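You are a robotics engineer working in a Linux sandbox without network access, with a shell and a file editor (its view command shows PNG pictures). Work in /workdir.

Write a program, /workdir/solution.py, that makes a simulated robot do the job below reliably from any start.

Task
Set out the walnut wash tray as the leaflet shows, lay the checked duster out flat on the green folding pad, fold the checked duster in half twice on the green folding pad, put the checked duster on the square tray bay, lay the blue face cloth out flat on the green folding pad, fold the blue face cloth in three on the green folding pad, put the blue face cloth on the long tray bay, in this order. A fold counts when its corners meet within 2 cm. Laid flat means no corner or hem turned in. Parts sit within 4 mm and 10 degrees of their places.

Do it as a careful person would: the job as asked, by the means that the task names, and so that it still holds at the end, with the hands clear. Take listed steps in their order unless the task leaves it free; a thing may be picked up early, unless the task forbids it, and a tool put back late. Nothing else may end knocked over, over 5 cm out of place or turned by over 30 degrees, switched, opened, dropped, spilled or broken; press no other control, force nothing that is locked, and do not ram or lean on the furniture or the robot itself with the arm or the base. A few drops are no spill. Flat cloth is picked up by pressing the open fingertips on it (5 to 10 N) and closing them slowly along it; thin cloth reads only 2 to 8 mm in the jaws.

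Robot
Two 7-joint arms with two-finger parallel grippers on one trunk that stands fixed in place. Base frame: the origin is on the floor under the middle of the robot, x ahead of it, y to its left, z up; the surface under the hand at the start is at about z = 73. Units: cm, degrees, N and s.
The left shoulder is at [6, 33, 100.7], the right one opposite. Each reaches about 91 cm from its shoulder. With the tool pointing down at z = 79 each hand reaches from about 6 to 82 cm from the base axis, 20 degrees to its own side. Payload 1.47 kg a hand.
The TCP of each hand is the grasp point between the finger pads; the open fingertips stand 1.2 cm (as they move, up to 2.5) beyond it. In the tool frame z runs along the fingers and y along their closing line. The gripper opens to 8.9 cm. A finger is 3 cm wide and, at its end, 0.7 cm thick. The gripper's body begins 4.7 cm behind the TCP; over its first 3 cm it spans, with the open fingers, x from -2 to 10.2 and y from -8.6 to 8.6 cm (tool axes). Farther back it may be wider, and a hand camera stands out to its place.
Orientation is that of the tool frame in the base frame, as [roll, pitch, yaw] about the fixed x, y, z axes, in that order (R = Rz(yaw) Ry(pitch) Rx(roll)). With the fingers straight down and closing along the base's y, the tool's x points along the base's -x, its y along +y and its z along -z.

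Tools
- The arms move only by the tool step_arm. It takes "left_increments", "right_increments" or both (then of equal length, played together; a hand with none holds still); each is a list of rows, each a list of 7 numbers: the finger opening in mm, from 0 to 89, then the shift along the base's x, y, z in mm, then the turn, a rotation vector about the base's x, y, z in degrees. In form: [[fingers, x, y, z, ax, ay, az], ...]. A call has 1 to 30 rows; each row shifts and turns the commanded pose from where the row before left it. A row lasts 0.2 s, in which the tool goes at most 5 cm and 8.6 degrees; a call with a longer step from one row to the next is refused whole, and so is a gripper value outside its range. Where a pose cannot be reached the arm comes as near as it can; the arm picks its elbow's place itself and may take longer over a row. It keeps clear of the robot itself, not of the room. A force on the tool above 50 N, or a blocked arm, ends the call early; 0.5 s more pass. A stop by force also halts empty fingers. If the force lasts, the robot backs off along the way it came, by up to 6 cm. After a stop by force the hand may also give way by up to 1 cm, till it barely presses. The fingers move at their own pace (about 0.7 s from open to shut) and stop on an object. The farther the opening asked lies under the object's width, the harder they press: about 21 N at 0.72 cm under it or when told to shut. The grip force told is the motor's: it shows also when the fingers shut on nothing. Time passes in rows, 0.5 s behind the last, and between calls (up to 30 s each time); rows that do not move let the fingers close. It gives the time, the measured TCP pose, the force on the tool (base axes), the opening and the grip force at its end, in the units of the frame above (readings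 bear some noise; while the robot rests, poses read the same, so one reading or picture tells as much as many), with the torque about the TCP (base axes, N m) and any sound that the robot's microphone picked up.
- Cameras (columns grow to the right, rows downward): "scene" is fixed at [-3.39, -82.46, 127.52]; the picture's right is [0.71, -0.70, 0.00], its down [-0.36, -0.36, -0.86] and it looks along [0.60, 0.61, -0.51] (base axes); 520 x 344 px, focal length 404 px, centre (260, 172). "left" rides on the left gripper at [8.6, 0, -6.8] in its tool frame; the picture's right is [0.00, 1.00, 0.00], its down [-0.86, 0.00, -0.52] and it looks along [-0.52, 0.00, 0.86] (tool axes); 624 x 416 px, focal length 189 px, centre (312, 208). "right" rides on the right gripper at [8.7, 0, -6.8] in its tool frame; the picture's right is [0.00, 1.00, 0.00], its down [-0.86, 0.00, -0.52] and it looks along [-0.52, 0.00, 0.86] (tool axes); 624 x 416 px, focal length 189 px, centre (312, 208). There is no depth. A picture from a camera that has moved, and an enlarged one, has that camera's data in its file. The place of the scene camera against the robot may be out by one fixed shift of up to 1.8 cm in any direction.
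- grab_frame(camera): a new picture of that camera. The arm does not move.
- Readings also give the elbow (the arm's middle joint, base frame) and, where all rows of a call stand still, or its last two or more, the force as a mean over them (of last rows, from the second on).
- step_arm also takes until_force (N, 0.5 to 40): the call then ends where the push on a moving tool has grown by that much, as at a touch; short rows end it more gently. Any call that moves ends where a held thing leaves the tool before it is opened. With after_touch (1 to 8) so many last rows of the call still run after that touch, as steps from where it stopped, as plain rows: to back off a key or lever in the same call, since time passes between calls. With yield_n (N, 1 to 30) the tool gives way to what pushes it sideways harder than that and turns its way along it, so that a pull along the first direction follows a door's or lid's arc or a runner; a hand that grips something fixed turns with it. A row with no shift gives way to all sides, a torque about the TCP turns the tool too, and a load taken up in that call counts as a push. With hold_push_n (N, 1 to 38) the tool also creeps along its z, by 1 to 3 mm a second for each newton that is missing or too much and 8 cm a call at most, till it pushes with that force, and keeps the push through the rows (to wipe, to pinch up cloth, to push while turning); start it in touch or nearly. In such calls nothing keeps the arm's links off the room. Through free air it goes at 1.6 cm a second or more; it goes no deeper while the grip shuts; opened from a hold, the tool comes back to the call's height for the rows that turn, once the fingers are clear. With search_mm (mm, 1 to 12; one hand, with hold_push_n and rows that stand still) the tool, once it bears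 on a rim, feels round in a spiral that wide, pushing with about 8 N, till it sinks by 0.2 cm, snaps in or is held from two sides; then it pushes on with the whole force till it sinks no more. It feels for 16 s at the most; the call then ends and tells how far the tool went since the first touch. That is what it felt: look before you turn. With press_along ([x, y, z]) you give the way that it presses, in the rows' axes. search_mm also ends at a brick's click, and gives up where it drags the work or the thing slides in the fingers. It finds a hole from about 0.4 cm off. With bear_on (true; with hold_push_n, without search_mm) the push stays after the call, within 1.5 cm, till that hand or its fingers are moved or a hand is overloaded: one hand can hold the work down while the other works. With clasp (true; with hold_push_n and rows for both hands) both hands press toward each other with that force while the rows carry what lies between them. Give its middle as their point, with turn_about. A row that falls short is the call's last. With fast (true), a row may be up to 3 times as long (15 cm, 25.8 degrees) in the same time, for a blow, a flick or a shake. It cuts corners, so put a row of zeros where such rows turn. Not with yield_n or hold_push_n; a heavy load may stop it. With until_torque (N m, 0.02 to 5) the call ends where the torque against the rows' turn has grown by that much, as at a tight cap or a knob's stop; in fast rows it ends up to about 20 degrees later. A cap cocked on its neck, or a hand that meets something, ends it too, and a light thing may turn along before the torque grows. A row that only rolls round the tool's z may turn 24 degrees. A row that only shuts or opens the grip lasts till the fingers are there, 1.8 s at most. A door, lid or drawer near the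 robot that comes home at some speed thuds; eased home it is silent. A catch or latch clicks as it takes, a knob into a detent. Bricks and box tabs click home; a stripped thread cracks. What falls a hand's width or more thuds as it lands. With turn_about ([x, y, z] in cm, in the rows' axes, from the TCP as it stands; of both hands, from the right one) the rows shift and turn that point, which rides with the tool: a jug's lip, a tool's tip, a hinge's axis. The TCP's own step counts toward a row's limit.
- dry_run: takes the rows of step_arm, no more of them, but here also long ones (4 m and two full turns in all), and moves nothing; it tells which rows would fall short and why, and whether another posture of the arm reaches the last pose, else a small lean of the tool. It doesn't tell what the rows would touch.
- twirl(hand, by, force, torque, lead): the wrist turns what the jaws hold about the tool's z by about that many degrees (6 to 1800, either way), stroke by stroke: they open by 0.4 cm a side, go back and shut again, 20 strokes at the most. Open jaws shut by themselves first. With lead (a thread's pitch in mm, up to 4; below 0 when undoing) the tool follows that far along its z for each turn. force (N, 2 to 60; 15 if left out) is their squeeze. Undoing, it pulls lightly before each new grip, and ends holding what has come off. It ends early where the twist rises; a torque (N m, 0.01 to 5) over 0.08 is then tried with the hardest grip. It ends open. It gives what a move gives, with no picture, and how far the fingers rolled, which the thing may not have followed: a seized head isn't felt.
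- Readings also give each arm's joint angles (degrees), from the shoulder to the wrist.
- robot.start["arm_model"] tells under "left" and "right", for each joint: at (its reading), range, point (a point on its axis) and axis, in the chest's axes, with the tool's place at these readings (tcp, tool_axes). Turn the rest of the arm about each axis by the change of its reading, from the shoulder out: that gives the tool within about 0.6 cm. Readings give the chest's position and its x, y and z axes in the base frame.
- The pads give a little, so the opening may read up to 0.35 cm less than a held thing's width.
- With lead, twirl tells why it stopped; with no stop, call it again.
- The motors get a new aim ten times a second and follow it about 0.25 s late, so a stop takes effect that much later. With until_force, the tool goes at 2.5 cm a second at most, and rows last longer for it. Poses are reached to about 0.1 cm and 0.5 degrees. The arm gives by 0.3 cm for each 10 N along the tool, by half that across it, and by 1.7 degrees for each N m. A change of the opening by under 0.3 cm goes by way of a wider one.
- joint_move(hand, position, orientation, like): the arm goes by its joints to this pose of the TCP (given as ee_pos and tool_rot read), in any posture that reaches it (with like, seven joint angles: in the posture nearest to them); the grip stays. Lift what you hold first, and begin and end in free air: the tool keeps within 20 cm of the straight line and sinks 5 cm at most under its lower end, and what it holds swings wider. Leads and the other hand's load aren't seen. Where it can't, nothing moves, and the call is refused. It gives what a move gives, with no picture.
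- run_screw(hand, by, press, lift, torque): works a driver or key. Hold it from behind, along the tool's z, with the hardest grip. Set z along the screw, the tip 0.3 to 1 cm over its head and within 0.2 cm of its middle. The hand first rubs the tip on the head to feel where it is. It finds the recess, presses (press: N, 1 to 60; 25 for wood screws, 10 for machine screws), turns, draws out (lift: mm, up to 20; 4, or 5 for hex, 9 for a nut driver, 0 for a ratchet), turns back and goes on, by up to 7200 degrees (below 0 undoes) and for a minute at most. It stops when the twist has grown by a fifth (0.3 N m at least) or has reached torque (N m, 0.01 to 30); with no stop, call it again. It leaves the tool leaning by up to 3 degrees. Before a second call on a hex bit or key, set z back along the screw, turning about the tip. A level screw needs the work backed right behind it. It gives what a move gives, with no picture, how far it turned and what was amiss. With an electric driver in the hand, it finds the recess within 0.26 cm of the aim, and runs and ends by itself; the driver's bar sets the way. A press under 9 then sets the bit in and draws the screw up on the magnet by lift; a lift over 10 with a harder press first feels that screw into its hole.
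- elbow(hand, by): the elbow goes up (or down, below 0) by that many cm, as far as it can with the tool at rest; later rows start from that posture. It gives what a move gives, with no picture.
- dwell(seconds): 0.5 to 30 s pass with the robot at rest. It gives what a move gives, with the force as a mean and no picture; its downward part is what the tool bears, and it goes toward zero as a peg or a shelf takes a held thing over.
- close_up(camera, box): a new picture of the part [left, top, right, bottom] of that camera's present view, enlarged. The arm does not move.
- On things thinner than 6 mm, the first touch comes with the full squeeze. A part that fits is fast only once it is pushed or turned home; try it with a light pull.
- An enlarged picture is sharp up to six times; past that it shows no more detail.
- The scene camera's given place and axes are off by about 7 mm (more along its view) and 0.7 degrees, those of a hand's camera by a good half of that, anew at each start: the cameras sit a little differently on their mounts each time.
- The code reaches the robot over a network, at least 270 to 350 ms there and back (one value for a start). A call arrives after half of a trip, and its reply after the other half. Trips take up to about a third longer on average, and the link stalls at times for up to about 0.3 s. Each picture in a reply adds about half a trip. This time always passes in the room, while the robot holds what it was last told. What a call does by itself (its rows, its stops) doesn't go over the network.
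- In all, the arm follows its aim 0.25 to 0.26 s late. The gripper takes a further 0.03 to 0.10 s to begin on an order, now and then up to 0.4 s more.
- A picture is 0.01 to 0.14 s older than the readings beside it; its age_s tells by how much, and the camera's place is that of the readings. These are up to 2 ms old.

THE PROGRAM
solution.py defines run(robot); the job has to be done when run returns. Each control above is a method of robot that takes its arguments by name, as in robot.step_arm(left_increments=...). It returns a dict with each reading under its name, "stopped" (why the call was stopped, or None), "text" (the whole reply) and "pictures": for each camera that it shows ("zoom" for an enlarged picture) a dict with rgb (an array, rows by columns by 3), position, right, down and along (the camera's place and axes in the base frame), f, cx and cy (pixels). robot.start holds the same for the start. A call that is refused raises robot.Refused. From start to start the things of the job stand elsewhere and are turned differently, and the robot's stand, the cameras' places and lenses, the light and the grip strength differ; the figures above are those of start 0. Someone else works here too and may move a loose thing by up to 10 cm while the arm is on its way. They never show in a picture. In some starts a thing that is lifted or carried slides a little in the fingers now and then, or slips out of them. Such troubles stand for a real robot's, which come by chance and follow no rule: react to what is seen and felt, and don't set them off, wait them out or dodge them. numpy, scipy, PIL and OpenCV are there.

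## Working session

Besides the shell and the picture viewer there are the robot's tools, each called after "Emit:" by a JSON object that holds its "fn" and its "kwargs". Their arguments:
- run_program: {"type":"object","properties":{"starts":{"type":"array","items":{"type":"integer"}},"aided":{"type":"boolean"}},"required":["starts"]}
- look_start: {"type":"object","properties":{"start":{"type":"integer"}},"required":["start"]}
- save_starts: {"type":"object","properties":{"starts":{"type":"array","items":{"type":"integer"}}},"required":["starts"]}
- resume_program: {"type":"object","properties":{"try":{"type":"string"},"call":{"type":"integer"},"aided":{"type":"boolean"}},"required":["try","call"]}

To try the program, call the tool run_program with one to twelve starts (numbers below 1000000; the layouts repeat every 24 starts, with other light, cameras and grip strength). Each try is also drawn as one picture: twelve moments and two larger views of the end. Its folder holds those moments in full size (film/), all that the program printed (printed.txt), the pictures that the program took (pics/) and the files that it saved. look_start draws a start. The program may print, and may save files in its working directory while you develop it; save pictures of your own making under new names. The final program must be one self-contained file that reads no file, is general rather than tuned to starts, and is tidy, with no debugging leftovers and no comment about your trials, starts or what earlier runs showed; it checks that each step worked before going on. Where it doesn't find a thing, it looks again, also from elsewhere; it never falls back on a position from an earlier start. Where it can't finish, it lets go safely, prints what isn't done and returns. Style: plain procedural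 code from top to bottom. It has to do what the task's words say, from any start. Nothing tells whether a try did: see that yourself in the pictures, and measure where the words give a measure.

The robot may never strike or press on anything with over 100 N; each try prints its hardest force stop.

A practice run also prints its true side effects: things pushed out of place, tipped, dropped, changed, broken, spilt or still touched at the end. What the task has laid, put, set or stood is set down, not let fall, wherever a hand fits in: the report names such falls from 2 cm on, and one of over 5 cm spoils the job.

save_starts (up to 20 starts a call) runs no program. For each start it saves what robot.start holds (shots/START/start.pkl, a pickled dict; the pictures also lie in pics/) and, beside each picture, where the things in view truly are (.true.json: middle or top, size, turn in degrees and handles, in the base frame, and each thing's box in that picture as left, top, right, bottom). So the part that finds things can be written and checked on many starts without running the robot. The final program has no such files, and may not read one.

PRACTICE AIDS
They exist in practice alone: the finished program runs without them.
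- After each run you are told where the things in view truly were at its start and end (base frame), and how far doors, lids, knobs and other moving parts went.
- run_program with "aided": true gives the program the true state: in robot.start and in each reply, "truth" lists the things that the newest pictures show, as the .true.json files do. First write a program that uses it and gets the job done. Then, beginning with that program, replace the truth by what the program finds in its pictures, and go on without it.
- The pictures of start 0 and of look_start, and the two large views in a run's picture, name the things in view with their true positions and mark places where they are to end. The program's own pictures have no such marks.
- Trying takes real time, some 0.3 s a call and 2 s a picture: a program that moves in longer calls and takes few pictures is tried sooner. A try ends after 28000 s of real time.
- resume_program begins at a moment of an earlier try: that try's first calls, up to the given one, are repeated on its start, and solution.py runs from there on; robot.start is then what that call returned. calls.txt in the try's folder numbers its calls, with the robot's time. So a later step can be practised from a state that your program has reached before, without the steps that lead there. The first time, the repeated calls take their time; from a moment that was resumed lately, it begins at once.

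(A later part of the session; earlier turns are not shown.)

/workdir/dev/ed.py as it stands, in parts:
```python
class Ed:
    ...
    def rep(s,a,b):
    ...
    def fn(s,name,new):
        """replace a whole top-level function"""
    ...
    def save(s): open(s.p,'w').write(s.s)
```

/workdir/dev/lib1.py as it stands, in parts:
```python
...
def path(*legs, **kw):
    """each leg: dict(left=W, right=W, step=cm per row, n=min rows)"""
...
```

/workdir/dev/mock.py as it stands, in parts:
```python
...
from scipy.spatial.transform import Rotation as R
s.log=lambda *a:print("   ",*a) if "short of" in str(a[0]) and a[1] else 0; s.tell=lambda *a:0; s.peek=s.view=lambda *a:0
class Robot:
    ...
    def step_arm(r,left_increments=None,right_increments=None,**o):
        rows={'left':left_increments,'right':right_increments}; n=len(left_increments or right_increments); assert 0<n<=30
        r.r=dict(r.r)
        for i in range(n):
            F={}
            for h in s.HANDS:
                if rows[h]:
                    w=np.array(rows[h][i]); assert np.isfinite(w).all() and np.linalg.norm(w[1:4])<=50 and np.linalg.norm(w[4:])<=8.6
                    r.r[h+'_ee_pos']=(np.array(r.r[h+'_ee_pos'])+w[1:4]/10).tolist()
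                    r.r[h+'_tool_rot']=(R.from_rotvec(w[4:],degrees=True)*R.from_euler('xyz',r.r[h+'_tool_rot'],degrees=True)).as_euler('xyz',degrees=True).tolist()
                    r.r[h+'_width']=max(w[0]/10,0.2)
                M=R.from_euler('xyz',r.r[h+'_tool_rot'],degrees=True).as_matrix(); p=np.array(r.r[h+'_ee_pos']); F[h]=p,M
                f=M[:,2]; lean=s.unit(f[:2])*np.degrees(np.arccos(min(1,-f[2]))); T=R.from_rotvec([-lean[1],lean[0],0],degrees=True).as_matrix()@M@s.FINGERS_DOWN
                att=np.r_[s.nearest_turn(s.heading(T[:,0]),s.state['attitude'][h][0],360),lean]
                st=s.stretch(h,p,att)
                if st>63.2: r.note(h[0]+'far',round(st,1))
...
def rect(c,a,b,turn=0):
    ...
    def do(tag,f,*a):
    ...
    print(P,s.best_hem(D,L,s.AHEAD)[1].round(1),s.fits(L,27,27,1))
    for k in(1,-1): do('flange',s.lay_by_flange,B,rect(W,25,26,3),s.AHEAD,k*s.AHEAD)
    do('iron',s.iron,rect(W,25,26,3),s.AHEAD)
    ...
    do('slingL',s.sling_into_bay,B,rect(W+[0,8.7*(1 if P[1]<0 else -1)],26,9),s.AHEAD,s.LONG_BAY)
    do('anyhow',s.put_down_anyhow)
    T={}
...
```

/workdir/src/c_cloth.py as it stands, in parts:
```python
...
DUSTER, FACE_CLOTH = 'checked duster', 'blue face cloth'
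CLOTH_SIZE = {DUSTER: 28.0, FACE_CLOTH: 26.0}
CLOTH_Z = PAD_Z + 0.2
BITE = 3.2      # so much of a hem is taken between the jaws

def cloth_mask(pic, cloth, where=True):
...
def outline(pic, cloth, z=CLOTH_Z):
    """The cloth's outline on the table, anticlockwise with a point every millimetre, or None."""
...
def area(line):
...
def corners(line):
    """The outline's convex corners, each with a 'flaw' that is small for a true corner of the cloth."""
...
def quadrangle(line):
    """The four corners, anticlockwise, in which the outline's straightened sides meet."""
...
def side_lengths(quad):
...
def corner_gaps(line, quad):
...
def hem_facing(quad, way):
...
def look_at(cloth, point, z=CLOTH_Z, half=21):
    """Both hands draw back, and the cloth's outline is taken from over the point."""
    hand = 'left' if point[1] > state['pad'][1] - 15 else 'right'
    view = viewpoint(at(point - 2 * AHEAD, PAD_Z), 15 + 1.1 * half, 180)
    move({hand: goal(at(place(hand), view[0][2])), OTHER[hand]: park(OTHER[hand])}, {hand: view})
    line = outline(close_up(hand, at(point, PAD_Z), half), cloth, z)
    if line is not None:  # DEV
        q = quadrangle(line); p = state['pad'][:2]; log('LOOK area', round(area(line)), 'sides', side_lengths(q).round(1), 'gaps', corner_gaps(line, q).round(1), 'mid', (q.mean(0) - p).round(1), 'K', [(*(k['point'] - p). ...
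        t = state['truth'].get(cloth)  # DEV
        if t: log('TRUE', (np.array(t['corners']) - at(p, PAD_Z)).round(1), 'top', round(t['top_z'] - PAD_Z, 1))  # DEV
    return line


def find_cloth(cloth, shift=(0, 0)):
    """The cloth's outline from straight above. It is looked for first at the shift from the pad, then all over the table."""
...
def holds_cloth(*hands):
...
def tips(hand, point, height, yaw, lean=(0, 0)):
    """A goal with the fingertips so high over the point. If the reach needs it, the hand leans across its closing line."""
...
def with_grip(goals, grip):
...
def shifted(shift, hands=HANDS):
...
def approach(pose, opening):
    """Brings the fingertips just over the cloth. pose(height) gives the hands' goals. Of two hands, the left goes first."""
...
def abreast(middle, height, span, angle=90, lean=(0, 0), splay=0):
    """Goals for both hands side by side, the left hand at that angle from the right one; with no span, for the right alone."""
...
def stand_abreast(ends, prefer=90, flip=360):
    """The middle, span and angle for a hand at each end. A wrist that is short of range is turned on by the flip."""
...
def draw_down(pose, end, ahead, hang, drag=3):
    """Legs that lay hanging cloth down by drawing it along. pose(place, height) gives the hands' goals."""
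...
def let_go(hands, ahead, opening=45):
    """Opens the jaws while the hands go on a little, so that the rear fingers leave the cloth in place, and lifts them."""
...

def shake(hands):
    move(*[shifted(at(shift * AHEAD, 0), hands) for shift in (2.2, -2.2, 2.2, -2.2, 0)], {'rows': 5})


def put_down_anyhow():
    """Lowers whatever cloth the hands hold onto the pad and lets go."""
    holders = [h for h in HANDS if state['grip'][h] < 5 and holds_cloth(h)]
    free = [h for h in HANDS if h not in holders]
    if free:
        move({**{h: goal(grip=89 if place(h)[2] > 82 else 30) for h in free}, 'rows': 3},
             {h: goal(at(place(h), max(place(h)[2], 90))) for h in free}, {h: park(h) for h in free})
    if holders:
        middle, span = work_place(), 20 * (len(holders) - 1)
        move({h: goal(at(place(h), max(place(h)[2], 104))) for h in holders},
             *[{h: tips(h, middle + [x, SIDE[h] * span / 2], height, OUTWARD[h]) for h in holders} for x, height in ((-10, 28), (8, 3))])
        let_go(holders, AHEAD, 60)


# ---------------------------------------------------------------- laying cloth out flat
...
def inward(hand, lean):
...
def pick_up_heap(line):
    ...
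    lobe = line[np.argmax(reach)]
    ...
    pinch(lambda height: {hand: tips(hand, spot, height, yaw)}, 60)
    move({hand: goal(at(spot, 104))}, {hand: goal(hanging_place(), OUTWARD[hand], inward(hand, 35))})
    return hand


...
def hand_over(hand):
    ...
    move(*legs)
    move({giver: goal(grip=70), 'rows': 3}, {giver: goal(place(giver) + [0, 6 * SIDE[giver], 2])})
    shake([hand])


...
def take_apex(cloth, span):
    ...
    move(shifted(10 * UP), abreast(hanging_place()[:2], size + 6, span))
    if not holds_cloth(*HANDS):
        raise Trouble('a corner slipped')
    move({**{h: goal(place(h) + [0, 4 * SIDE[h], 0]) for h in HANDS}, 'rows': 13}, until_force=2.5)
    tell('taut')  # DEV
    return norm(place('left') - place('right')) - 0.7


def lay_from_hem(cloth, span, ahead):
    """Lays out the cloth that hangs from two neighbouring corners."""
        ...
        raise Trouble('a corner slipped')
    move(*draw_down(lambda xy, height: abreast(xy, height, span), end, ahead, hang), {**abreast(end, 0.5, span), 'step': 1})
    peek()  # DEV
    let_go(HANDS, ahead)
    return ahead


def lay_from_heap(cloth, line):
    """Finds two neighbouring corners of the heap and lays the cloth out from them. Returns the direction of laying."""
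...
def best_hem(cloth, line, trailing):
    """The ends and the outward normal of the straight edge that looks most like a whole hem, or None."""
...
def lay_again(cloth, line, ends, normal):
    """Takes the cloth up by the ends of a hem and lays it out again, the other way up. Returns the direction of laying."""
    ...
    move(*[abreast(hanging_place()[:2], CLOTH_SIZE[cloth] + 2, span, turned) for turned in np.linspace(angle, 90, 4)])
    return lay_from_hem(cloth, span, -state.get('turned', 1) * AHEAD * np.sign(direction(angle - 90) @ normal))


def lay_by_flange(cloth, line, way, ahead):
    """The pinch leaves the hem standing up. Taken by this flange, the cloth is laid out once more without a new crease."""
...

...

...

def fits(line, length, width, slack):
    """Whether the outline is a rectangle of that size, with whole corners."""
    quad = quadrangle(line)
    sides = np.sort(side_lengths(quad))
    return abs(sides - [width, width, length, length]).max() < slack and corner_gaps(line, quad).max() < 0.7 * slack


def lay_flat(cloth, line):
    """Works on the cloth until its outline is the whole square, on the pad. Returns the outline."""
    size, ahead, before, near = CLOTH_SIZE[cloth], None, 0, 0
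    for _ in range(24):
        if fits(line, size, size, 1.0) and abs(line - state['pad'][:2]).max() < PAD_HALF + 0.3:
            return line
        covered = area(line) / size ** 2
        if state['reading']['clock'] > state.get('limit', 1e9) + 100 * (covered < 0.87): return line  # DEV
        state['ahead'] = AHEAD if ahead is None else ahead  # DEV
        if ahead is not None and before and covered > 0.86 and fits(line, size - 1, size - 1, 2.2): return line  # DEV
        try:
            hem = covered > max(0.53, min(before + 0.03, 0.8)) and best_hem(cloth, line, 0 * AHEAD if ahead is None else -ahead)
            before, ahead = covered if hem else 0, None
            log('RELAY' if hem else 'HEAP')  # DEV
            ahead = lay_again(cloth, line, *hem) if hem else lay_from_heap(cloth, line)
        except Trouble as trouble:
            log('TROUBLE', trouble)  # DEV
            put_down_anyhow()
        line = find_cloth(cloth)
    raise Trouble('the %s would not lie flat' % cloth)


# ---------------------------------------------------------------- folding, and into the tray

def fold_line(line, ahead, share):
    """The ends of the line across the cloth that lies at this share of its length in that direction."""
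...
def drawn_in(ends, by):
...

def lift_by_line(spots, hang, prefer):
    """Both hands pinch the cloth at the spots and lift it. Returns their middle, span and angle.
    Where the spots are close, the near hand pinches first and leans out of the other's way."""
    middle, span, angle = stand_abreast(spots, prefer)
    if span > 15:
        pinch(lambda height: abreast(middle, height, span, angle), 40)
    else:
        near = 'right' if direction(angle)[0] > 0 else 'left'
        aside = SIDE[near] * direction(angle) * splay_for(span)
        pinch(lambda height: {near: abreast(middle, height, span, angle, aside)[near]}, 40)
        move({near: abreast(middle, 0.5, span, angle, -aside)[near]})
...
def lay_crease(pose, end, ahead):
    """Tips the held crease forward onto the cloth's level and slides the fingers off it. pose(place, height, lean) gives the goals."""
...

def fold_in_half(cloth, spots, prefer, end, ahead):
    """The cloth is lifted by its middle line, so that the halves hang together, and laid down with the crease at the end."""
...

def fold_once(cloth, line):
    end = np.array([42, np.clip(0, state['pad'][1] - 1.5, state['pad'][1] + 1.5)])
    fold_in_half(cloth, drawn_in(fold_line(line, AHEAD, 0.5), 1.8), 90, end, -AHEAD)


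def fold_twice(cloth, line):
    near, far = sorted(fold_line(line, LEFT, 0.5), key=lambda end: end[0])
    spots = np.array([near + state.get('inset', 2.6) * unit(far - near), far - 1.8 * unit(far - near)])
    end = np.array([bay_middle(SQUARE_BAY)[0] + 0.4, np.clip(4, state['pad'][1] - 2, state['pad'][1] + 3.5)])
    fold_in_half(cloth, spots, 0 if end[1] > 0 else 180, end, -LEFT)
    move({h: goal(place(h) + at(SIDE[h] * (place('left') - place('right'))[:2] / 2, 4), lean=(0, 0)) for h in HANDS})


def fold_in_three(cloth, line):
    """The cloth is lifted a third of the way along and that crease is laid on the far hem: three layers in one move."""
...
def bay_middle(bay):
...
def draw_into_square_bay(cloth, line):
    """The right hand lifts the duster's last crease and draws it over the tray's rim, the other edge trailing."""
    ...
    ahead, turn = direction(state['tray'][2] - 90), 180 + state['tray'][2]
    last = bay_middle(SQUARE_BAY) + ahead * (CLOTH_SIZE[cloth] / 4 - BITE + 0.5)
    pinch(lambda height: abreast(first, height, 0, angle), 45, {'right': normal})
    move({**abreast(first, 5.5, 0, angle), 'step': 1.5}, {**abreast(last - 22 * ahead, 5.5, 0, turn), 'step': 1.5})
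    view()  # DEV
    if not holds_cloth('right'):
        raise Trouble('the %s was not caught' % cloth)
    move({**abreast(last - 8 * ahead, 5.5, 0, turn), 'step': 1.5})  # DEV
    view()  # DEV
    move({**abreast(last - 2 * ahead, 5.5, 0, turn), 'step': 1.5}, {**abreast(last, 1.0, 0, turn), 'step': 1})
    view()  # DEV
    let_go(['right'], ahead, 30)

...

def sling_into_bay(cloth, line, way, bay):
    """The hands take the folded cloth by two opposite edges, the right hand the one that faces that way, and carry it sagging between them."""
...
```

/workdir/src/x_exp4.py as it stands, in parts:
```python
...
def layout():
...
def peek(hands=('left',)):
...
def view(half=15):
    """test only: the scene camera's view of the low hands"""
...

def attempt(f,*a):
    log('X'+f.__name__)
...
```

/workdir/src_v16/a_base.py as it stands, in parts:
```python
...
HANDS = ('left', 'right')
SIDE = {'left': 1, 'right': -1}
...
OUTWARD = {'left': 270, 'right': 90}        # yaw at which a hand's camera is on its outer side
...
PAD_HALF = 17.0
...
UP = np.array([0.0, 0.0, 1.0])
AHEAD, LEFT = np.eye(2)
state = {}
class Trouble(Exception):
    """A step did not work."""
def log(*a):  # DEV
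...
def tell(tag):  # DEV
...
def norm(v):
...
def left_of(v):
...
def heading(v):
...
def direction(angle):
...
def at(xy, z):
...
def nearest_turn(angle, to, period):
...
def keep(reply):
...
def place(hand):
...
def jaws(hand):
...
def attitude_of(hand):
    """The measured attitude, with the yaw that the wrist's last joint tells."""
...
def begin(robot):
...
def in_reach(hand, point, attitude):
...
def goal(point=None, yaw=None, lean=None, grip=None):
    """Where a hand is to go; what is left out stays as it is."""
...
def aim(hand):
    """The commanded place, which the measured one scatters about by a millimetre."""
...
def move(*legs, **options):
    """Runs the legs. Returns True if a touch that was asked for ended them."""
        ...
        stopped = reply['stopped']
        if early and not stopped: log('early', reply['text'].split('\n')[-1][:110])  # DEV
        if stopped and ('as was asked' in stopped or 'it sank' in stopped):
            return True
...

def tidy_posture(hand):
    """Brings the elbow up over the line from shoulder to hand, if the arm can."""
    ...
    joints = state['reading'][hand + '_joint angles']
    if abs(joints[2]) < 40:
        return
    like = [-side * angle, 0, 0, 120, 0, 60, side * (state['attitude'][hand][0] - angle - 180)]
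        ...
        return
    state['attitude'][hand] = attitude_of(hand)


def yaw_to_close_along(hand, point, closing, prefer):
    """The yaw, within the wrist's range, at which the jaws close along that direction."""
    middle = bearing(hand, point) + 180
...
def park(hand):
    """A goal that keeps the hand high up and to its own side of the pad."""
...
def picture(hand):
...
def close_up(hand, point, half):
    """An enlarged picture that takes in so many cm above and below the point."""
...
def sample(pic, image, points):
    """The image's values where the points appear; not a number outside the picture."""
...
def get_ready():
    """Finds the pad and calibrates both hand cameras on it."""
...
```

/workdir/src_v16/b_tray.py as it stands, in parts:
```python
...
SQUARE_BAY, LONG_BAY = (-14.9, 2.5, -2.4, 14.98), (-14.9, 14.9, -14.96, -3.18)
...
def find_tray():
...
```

```bash
cd /workdir && cp -r src src_v17 && python3 - <<'E'
import sys; sys.path.insert(0,'dev')
from ed import Ed
a=Ed('a_base.py')
a.rep("def tidy_posture(hand):","def tidy_posture(hand, slack=40):")
a.rep("    if abs(joints[2]) < 40:\n","    if abs(joints[2]) < slack and abs(joints[4]) < 90:\n")
a.rep("    state['attitude'][hand] = attitude_of(hand)\n\n\ndef yaw_to","    state['attitude'][hand] = attitude_of(hand)\n    log('tidied', hand, joints, state['reading'][hand + '_joint angles'])  # DEV\n\n\ndef yaw_to")
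a.rep("log('early', reply['text'].split('\\n')[-1][:110])","log('early', reply['text'][early.start():][:90].split('\\n')[0])")
a.save()
e=Ed('c_cloth.py')
e.rep("CLOTH_SIZE = {DUSTER: 28.0, FACE_CLOTH: 26.0}\n","CLOTH_SIZE = {DUSTER: 28.0, FACE_CLOTH: 26.0}\nFLAT_SIDES = {DUSTER: (27.6, 27.8), FACE_CLOTH: (24.7, 25.7)}\n")
e.rep("""{hand: view})
    line = outline""","""{hand: view})
    for h in HANDS:
        tidy_posture(h, 80)
    line = outline""")
e.fn('pinch','''
def pinch(pose, opening, outward=None, layers=1):
    """Presses the open fingertips on the cloth and closes them along it; a hand that catches nothing tries again.
    At a hem, whose outward normal is given for each hand, the inner finger stays where it is,
    and the outer one sweeps in once for each layer, since it may ride over those under the top one."""
    hands = list(pose(0))
    for wider, push in ((0, 7), (7, 9), (14, 9)):
        sweep = {h: at(outward[h] * (opening + wider) / 20, 0) if outward else 0 for h in hands}

        def opened(height):
            return {h: (point + sweep[h], *rest) for h, (point, *rest) in pose(height).items() if h in hands}

        approach(opened, opening + wider)
        for layer in range(layers):
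            if layer:
                move({**shifted(0.8 * UP, hands)}, {**with_grip(opened(0.9), opening + wider), 'rows': 5, 'ease': True})
                peek(hands)  # DEV
            move({**shifted(0, hands), 'rows': 3}, {**{h: goal(aim(h) - sweep[h], grip=0) for h in hands}, 'rows': 9, 'ease': True},
                 {'rows': 1}, hold_push_n=push)
            tell('pinched')  # DEV
        hands = [h for h in hands if not holds_cloth(h)]
        if not hands:
            return
        log('MISS', hands)  # DEV
        move(shifted(2 * UP, hands))
    raise Trouble('the cloth was not caught')


def spread(pose, outward):
    """Presses the closed fingertips on the cloth and opens them: the inner one pins it, the outer one smooths its hem outward."""
    hands = list(pose(0))
    approach(pose, 0)
    move({**shifted(0, hands), 'rows': 3}, {**with_grip(shifted(at(3.2 * outward, 0), hands), 64), 'rows': 10, 'ease': True},
         {'rows': 1}, hold_push_n=5)
    tell('spread')  # DEV
    move({**shifted(6 * UP, hands), 'step': 2})
''')
e.rep("""def shake(hands):
    move(*[shifted(at(shift * AHEAD, 0), hands) for shift in (2.2, -2.2, 2.2, -2.2, 0)], {'rows': 5})
""","""def shake(hands):
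    move(*[shifted(at(shift * AHEAD, 0), hands) for shift in (2.2, -2.2, 2.2, -2.2, 0)], {'rows': 5})


def shake_out(hand):
    \"\"\"Jerks the hand up and down and to and fro, to loosen a tangle.\"\"\"
    jerks = [(0, -100), (0, 100)] * 2 + [(60, 0), (-120, 0), (120, 0), (-120, 0), (60, 0)] + [(0, 0)] * 8
    keep(state['robot'].step_arm(fast=True, **{hand + '_increments': [[0, x, 0, z, 0, 0, 0] for x, z in jerks]}))


def draw_taut():
    \"\"\"The hands go apart until the hem between them is straight. Returns the span at which to hold it.\"\"\"
    if not holds_cloth(*HANDS):
        raise Trouble('a corner slipped')
    move({**{h: goal(place(h) + [0, 4 * SIDE[h], 0]) for h in HANDS}, 'rows': 13}, until_force=2.5)
    tell('taut')  # DEV
    return norm(place('left') - place('right')) - 0.6
""")
e.rep("""    if not holds_cloth(*HANDS):
        raise Trouble('a corner slipped')
    move({**{h: goal(place(h) + [0, 4 * SIDE[h], 0]) for h in HANDS}, 'rows': 13}, until_force=2.5)
    tell('taut')  # DEV
    return norm(place('left') - place('right')) - 0.7
""","""    return draw_taut()
""")
e.rep("""6 * SIDE[giver], 2])})
    shake([hand])""","""6 * SIDE[giver], 2])})
    shake_out(hand)""")
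e.rep("inward(hand, 35))})\n    return hand","inward(hand, 35))})\n    shake_out(hand)\n    return hand")
e.rep("""    peek()  # DEV
    let_go(HANDS, ahead)
    return ahead""","""    let_go(HANDS, ahead)
    return ahead""")
e.rep("""    return lay_from_hem(cloth, span, -state.get('turned', 1) * AHEAD * np.sign(direction(angle - 90) @ normal))""",
"""    log('span', span)  # DEV
    return lay_from_hem(cloth, draw_taut(), -AHEAD * np.sign(direction(angle - 90) @ normal))""")
e.fn('lay_by_flange','''
def smooth_hem(line, way):
    """Smooths out the hem that faces that way, near both its ends."""
    ends, normal = hem_facing(quadrangle(line), way)
    middle, span, angle = stand_abreast(drawn_in(ends, state.get('along', 3)) - 4 * normal)
    spread(lambda height: abreast(middle, height, span, angle), normal)
''')
e.fn('iron','''
def smooth_corners(line):
    """On each diagonal, one hand pins the cloth while the other strokes out over the corner."""
    quad = quadrangle(line)
    for ends in (quad[::2], quad[1::2]):
        middle, span, angle = stand_abreast(ends)
        for hand in HANDS:
            approach(lambda height: abreast(middle, height, 16, angle), 0)
            stroke = SIDE[hand] * (span / 2 - 4.5) * direction(angle)
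            move({**shifted(0), 'rows': 3}, {**shifted(at(stroke, 0), [hand]), 'step': 1}, {'rows': 1}, hold_push_n=4)
            tell('stroked')  # DEV
            move(shifted(5 * UP))
        move({h: tips(h, middle + 12 * SIDE[h] * LEFT, 9, OUTWARD[h]) for h in HANDS})
''')
e.fn('smooth','')
e.fn('fits','''
def fits(line, length, width, slack):
    """Whether the outline is a rectangle of that size, with whole corners."""
    quad = quadrangle(line)
    sides = side_lengths(quad)
    misfit = min(abs(np.roll(sides, k) - [length, width, length, width]).max() for k in (0, 1))
    return misfit < slack and corner_gaps(line, quad).max() < slack
''')
e.fn('lay_flat','''
def lay_flat(cloth, line):
    """Works on the cloth until its outline is whole, on the pad. Returns the outline."""
    ahead, before, chores = AHEAD, 0, []
    for _ in range(40):
        covered, on_the_pad = area(line) / np.prod(FLAT_SIDES[cloth]), abs(line - state['pad'][:2]).max() < PAD_HALF + 0.3
        if fits(line, *FLAT_SIDES[cloth], 0.7) and covered > 0.975 and on_the_pad:
            return line
        if state['reading']['clock'] > state['limit'] + 100 * (covered < 0.9): return line  # DEV
        try:
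            if chores and covered > 0.84 and on_the_pad:
                log('SMOOTH', chores[0])  # DEV
                smooth_hem(line, ahead) if chores.pop(0) == 'hem' else smooth_corners(line)
            else:
                hem = covered > max(0.53, min(before + 0.03, 0.8)) and best_hem(cloth, line, 0 * AHEAD)
                before, chores = covered if hem else 0, []
                log('RELAY' if hem else 'HEAP')  # DEV
                ahead = lay_again(cloth, line, *hem) if hem else lay_from_heap(cloth, line)
                chores = list(state['chores'])
        except Trouble as trouble:
            log('TROUBLE', trouble)  # DEV
            put_down_anyhow()
        line = find_cloth(cloth)
    raise Trouble('the %s would not lie flat' % cloth)
''')
e.fn('lift_by_line','''
def lift_by_line(spots, hang, prefer):
    """Both hands pinch the cloth at the spots and lift it. Returns their middle, span and angle."""
    middle, span, angle = stand_abreast(spots, prefer)
    pinch(lambda height: abreast(middle, height, span, angle), 48)
    move({**abreast(middle, hang, span, angle), 'step': 2})
    if not holds_cloth(*HANDS):
        raise Trouble('the fold was not caught')
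    return middle, span, angle
''')
e.rep("""'step': 1})
    view()  # DEV
    move({**with_grip(shifted(0), 22)""","""'step': 1})
    move({**with_grip(shifted(0), 22)""")
e.fn('fold_in_half','')
e.fn('fold_once','''
def fold_once(cloth, line):
    """The cloth is lifted by its middle line, so that the halves hang together, and laid down with the crease ahead."""
    hang, pad = CLOTH_SIZE[cloth] / 2 - 2, state['pad']
    end = np.array([max(pad[0] - 1.5, 44), np.clip(0, pad[1] - 1.5, pad[1] + 1.5)])
    span = lift_by_line(drawn_in(fold_line(line, AHEAD, 0.5), 1.8), hang + 2, 90)[1]

    def pose(point, height, lean=(0, 0)):
        return abreast(point, height, span, 90, lean)

    move(*draw_down(pose, end, AHEAD, hang, 2))
    lay_crease(pose, end, AHEAD)
''')
e.fn('fold_twice','''
def fold_again(cloth, line):
    """The right hand turns the right end of the folded cloth over onto the left one.
    Returns False, with the end laid back, if the lower layer did not come along."""
    (ends, normal), (far_ends, far_normal) = (hem_facing(quadrangle(line), way) for way in (-LEFT, LEFT))
    last, _, last_angle = stand_abreast(far_ends - (BITE + 0.2) * far_normal, 180)
    first, _, angle = stand_abreast(ends - BITE * normal, 180)
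    pinch(lambda height: abreast(first, height, 0, angle, -state['tilt'] * normal), 45, {'right': normal}, state['layers'])
    peek(['right'])  # DEV
    arc = []
    for turn in range(0, 181, 20):
        along, up = (1 - direction(turn)[0]) / 2, 0.4 * norm(last - first) * direction(turn)[1]
        arc.append({**abreast(first + along * (last - first), up + 1, 0, angle + along * (last_angle - angle)), 'step': 1.5})
    move(*arc[1:6])
    pic = picture('right')
    bare = [at(ends[0] + along * (ends[1] - ends[0]) - back * normal, CLOTH_Z) for along in np.linspace(-0.2, 1.2, 15) for back in range(8)]
    mask = cloth_mask(pic, cloth)
    left_behind = 1 if mask is None else np.nanmean(sample(pic, mask.astype(float), bare))
    log('left behind', float(left_behind), jaws('right'))  # DEV
    view()  # DEV
    if left_behind > 0.1 or not holds_cloth('right'):
        move(*arc[4::-1], abreast(first + normal, 0.7, 0, angle))
        let_go(['right'], normal)
        return False
    move(*arc[6:])
    let_go(['right'], -normal, 30)
    return True


def smooth_pack(line, shares):
    """Smooths out the hems that were turned over last."""
    ends, normal = hem_facing(quadrangle(line), LEFT)
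    angle = stand_abreast(ends, 180)[2]
    for share in shares:
        spread(lambda height: abreast(ends[0] + share * (ends[1] - ends[0]) - 5.5 * normal, height + 0.8, 0, angle), normal)
''')
e.rep("ahead * (CLOTH_SIZE[cloth] / 4 - BITE + 0.5)","ahead * (CLOTH_SIZE[cloth] / 4 - 1.2)")
e.rep("""'step': 1.5})
    view()  # DEV
    if not holds_cloth('right'):""","""'step': 1.5})
    if not holds_cloth('right'):""")
e.rep("""    move({**abreast(last - 8 * ahead, 5.5, 0, turn), 'step': 1.5})  # DEV
    view()  # DEV
""","")
e.rep("let_go(['right'], ahead, 30)","let_go(['right'], ahead, 18)")
e.fn('facing','''
def facing(middle, height, span, angle, lean, aside):
    """Goals for the hands facing each other, the right hand at that angle from the left one, which is set aside; they lean apart."""
    way = direction(angle)
    return {h: tips(h, middle - SIDE[h] * span / 2 * way + aside * (h == 'left') * left_of(way), height,
                    nearest_turn(angle + 90, 135, 180), SIDE[h] * lean * way) for h in HANDS}
''')
e.fn('sling_into_bay','''
def sling_into_long_bay(cloth, line):
    """The hands take the strip by its two ends and carry it sagging between them.
    If the bay is far for the left hand, that takes its end off the middle and stops as near as it can."""
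    edges = {h: hem_facing(quadrangle(line), -SIDE[h] * AHEAD) for h in HANDS}
    spots = [ends.mean(0) - BITE * normal for ends, normal in edges.values()]
    middle, span, angle = np.mean(spots, 0), norm(spots[1] - spots[0]), heading(spots[1] - spots[0])
    slack, lean = 0.9 * span, 15
    for short in np.arange(0, 16, 0.3):
        shift, aside, swing = min(short, 0.8), np.clip(short - 0.8, 0, 2.2), max(short - 3, 0)
        end, turn = bay_middle(LONG_BAY) + [-shift, shift + swing / 2], state['tray'][2] - math.degrees(swing / span)
        point, yaw, tilt, _ = facing(end, 1.2, span, turn, lean, aside)['left']
        if in_reach('left', point, np.r_[yaw, tilt]):
            break
    log('short of the bay', short, tilt)  # DEV
    pinch(lambda height: facing(middle, height, span, angle, state['tilt'], aside), 45, {h: normal for h, (_, normal) in edges.items()}, state['layers'])

    def pose(point, height, apart, heading=turn):
        return facing(point, height, apart, heading, lean, aside)

    move({**pose(middle, 0.25 * span, slack, angle), 'step': 1.2}, {**pose(middle, 16, slack, angle), 'step': 2.5})
    view()  # DEV
    if not holds_cloth(*HANDS):
        raise Trouble('the %s was not caught' % cloth)
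    move(*[{**pose(middle + part * (end - middle), 16, slack, angle + part * (turn - angle)), 'step': 2.5} for part in (0.3, 0.6, 0.8, 1)])
    move({**pose(end, 0.3 * span + 1, slack), 'step': 2}, {**pose(end, 1.2, span), 'step': 1})
    view()  # DEV
    move({**with_grip(pose(end, 1.5, span + 2.4), 30), 'rows': 5, 'ease': True}, {**pose(end, 4.5, span + 4), 'step': 2})
    move({'right': goal(place('right') + [-4, -10, 16])})
    move({'left': goal(place('left') + [0, 12, 8])}, {'left': park('left')})
''')
e.save()
x=open('src/x_exp4.py').read()
x=x[:x.index('def attempt')]+'''def side_view(cloth):
    """test only: the pack's corners from above and from the left"""
    line=find_cloth(cloth); p=line.mean(0); close_up('left',at(p,74),10)
    move({'left':goal(at(p+[0,22],86),270,(0,-35),89)}); close_up('left',at(p+[0,6],74),7)
    return line
def run(robot):
    begin(robot)
    n=layout(); cloth=DUSTER if n in DUSTERS else FACE_CLOTH; k=(DUSTERS if n in DUSTERS else BLUES).index(n)
    try:
        get_ready(); find_tray(); tell('ready'); state['limit']=290
        state['chores']=[['hem','corners'],['corners','hem']][k%2]; state['along']=(3,6)[k//2%2]
        line=lay_flat(cloth,find_cloth(cloth,(2,26)))
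        if area(line)>0.85*np.prod(FLAT_SIDES[cloth]):
            log('FOLD')
            if cloth==DUSTER:
                fold_once(cloth,line); state.update([dict(tilt=0,layers=2),dict(tilt=3,layers=2),dict(tilt=4,layers=1),dict(tilt=0,layers=2)][k//2%4])
                for _ in range(3):
                    if fold_again(cloth,find_cloth(cloth)): break
                line=side_view(cloth); smooth_pack(line,[0.5] if k%2 else [0.2,0.8]); line=side_view(cloth)
                draw_into_square_bay(cloth,line)
                look_at(cloth,bay_middle(SQUARE_BAY),74.2,13)
            else:
                fold_in_three(cloth,line); line=find_cloth(cloth)
                state.update([dict(tilt=5,layers=1),dict(tilt=3,layers=2)][k//2%2])
                sling_into_long_bay(cloth,line)
                look_at(cloth,bay_middle(LONG_BAY),74.2,17)
    except Exception as e:
        import traceback; log(traceback.format_exc()[-500:])
    tell('end'); pickle.dump(state['replies'],open('log.pkl','wb'))
DUSTERS=[0,4,10,6,12,16,9,2]; BLUES=[3,7,15,5]
'''
open('src/x_exp5.py','w').write(x)
s=open('dev/mock.py').read()
i=s.index("    for k in(1,-1): do('flange'"); j=s.index("    do('anyhow'")
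s=s[:i]+'''    for k in(1,-1): do('hem',s.smooth_hem,rect(W,27,27,3),k*s.AHEAD)
    do('corners',s.smooth_corners,rect(W,28,28,3)); S.update(tilt=3,layers=2)
    do('F1',s.fold_once,D,rect(W,28,28,3)); C=np.array([max(P[0]-1.5,44)-5,np.clip(0,P[1]-1.5,P[1]+1.5)])
    s.cloth_mask=lambda *a:None
    do('F2',s.fold_again,D,rect(C,14,28))
    do('pack',s.smooth_pack,rect(C+[0,7],14,14),[0.2,0.8])
    do('sled',s.draw_into_square_bay,D,rect(C+[0,7],14,14))
    do('Z',s.fold_in_three,B,rect(W,26,26,3))
    do('slingL',s.sling_into_long_bay,B,rect(W+[0,8.7*(1 if P[1]<0 else -1)],26,9))
'''+s[j:]
s=s.replace("assert np.isfinite(w).all() and np.linalg.norm(w[1:4])<=50","assert np.isfinite(w).all() and np.linalg.norm(w[1:4])<=(150 if o.get('fast') else 50)")
s=s.replace("s.tell=lambda *a:0;","s.tell=lambda *a:0; s.tidy_posture=lambda *a:0;")
open('dev/mock.py','w').write(s)
E
cat src/a_base.py src/b_tray.py src/c_cloth.py src/x_exp5.py > solution.py; python3 dev/mock.py; python3 dev/undef.py
```

```text
[ 50.5 -11.5] [1.  0.1] True
    short of the bay 15.899999999999999 [11.86675547 -9.17497219]
   F1 rclear=0.4
[45.5 -6.5] [1.  0.1] True
    short of the bay 2.4 [ 15. -54.]
   F1 rclear=0.4
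   slingL llean=56
[40.5 -6.5] [1.  0.1] True
    short of the bay 0.8999999999999999 [ 15. -52.]
   slingL llean=54
[50.5 -1.5] [1.  0.1] True
   F1 rclear=0.4
   slingL llean=52
[40.5  8.5] [1.  0.1] True
[45.5  3.5] [1.  0.1] True
   F1 rclear=-0.7
[50.5  8.5] [1.  0.1] True
   F1 rclear=-0.7
   look hands=(2.1, [40.0, -5.0, 96.0], [3.0, 0.0, -0.0], [49.0, -16.0, 97.0], [129.0, -0.0, -0.0])
undefined set()
unused ['set_out_tray'] dups []
```

```bash
cd /workdir && python3 - <<'E'
import sys; sys.path.insert(0,'dev')
from ed import Ed
e=Ed('c_cloth.py')
e.rep("44), np.clip(0, pad[1] - 1.5, pad[1] + 1.5)])","44), pad[1] + 2])")
e.save()
s=open('dev/mock.py').read()
s=s.replace("np.clip(0,P[1]-1.5,P[1]+1.5)","P[1]+2").replace("s.cloth_mask=lambda *a:None","s.cloth_mask=lambda *a:np.zeros((2,2)); s.sample=lambda *a:np.zeros(3)")
open('dev/mock.py','w').write(s)
E
cat src/a_base.py src/b_tray.py src/c_cloth.py src/x_exp5.py > solution.py; python3 dev/mock.py
```

```text
[ 50.5 -11.5] [1.  0.1] True
    short of the bay 15.899999999999999 [11.86675547 -9.17497219]
   F1 rclear=0.9
[45.5 -6.5] [1.  0.1] True
    short of the bay 2.4 [ 15. -54.]
   F1 rclear=0.9
   slingL llean=56
[40.5 -6.5] [1.  0.1] True
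    short of the bay 0.8999999999999999 [ 15. -52.]
   slingL llean=54
[50.5 -1.5] [1.  0.1] True
   F1 rclear=0.9
   slingL llean=52
[40.5  8.5] [1.  0.1] True
[45.5  3.5] [1.  0.1] True
   F1 rclear=0.9
[50.5  8.5] [1.  0.1] True
   F1 rclear=0.9
   look hands=(2.1, [40.0, -5.0, 96.0], [3.0, 0.0, -0.0], [49.0, -16.0, 97.0], [129.0, -0.0, -0.0])
```

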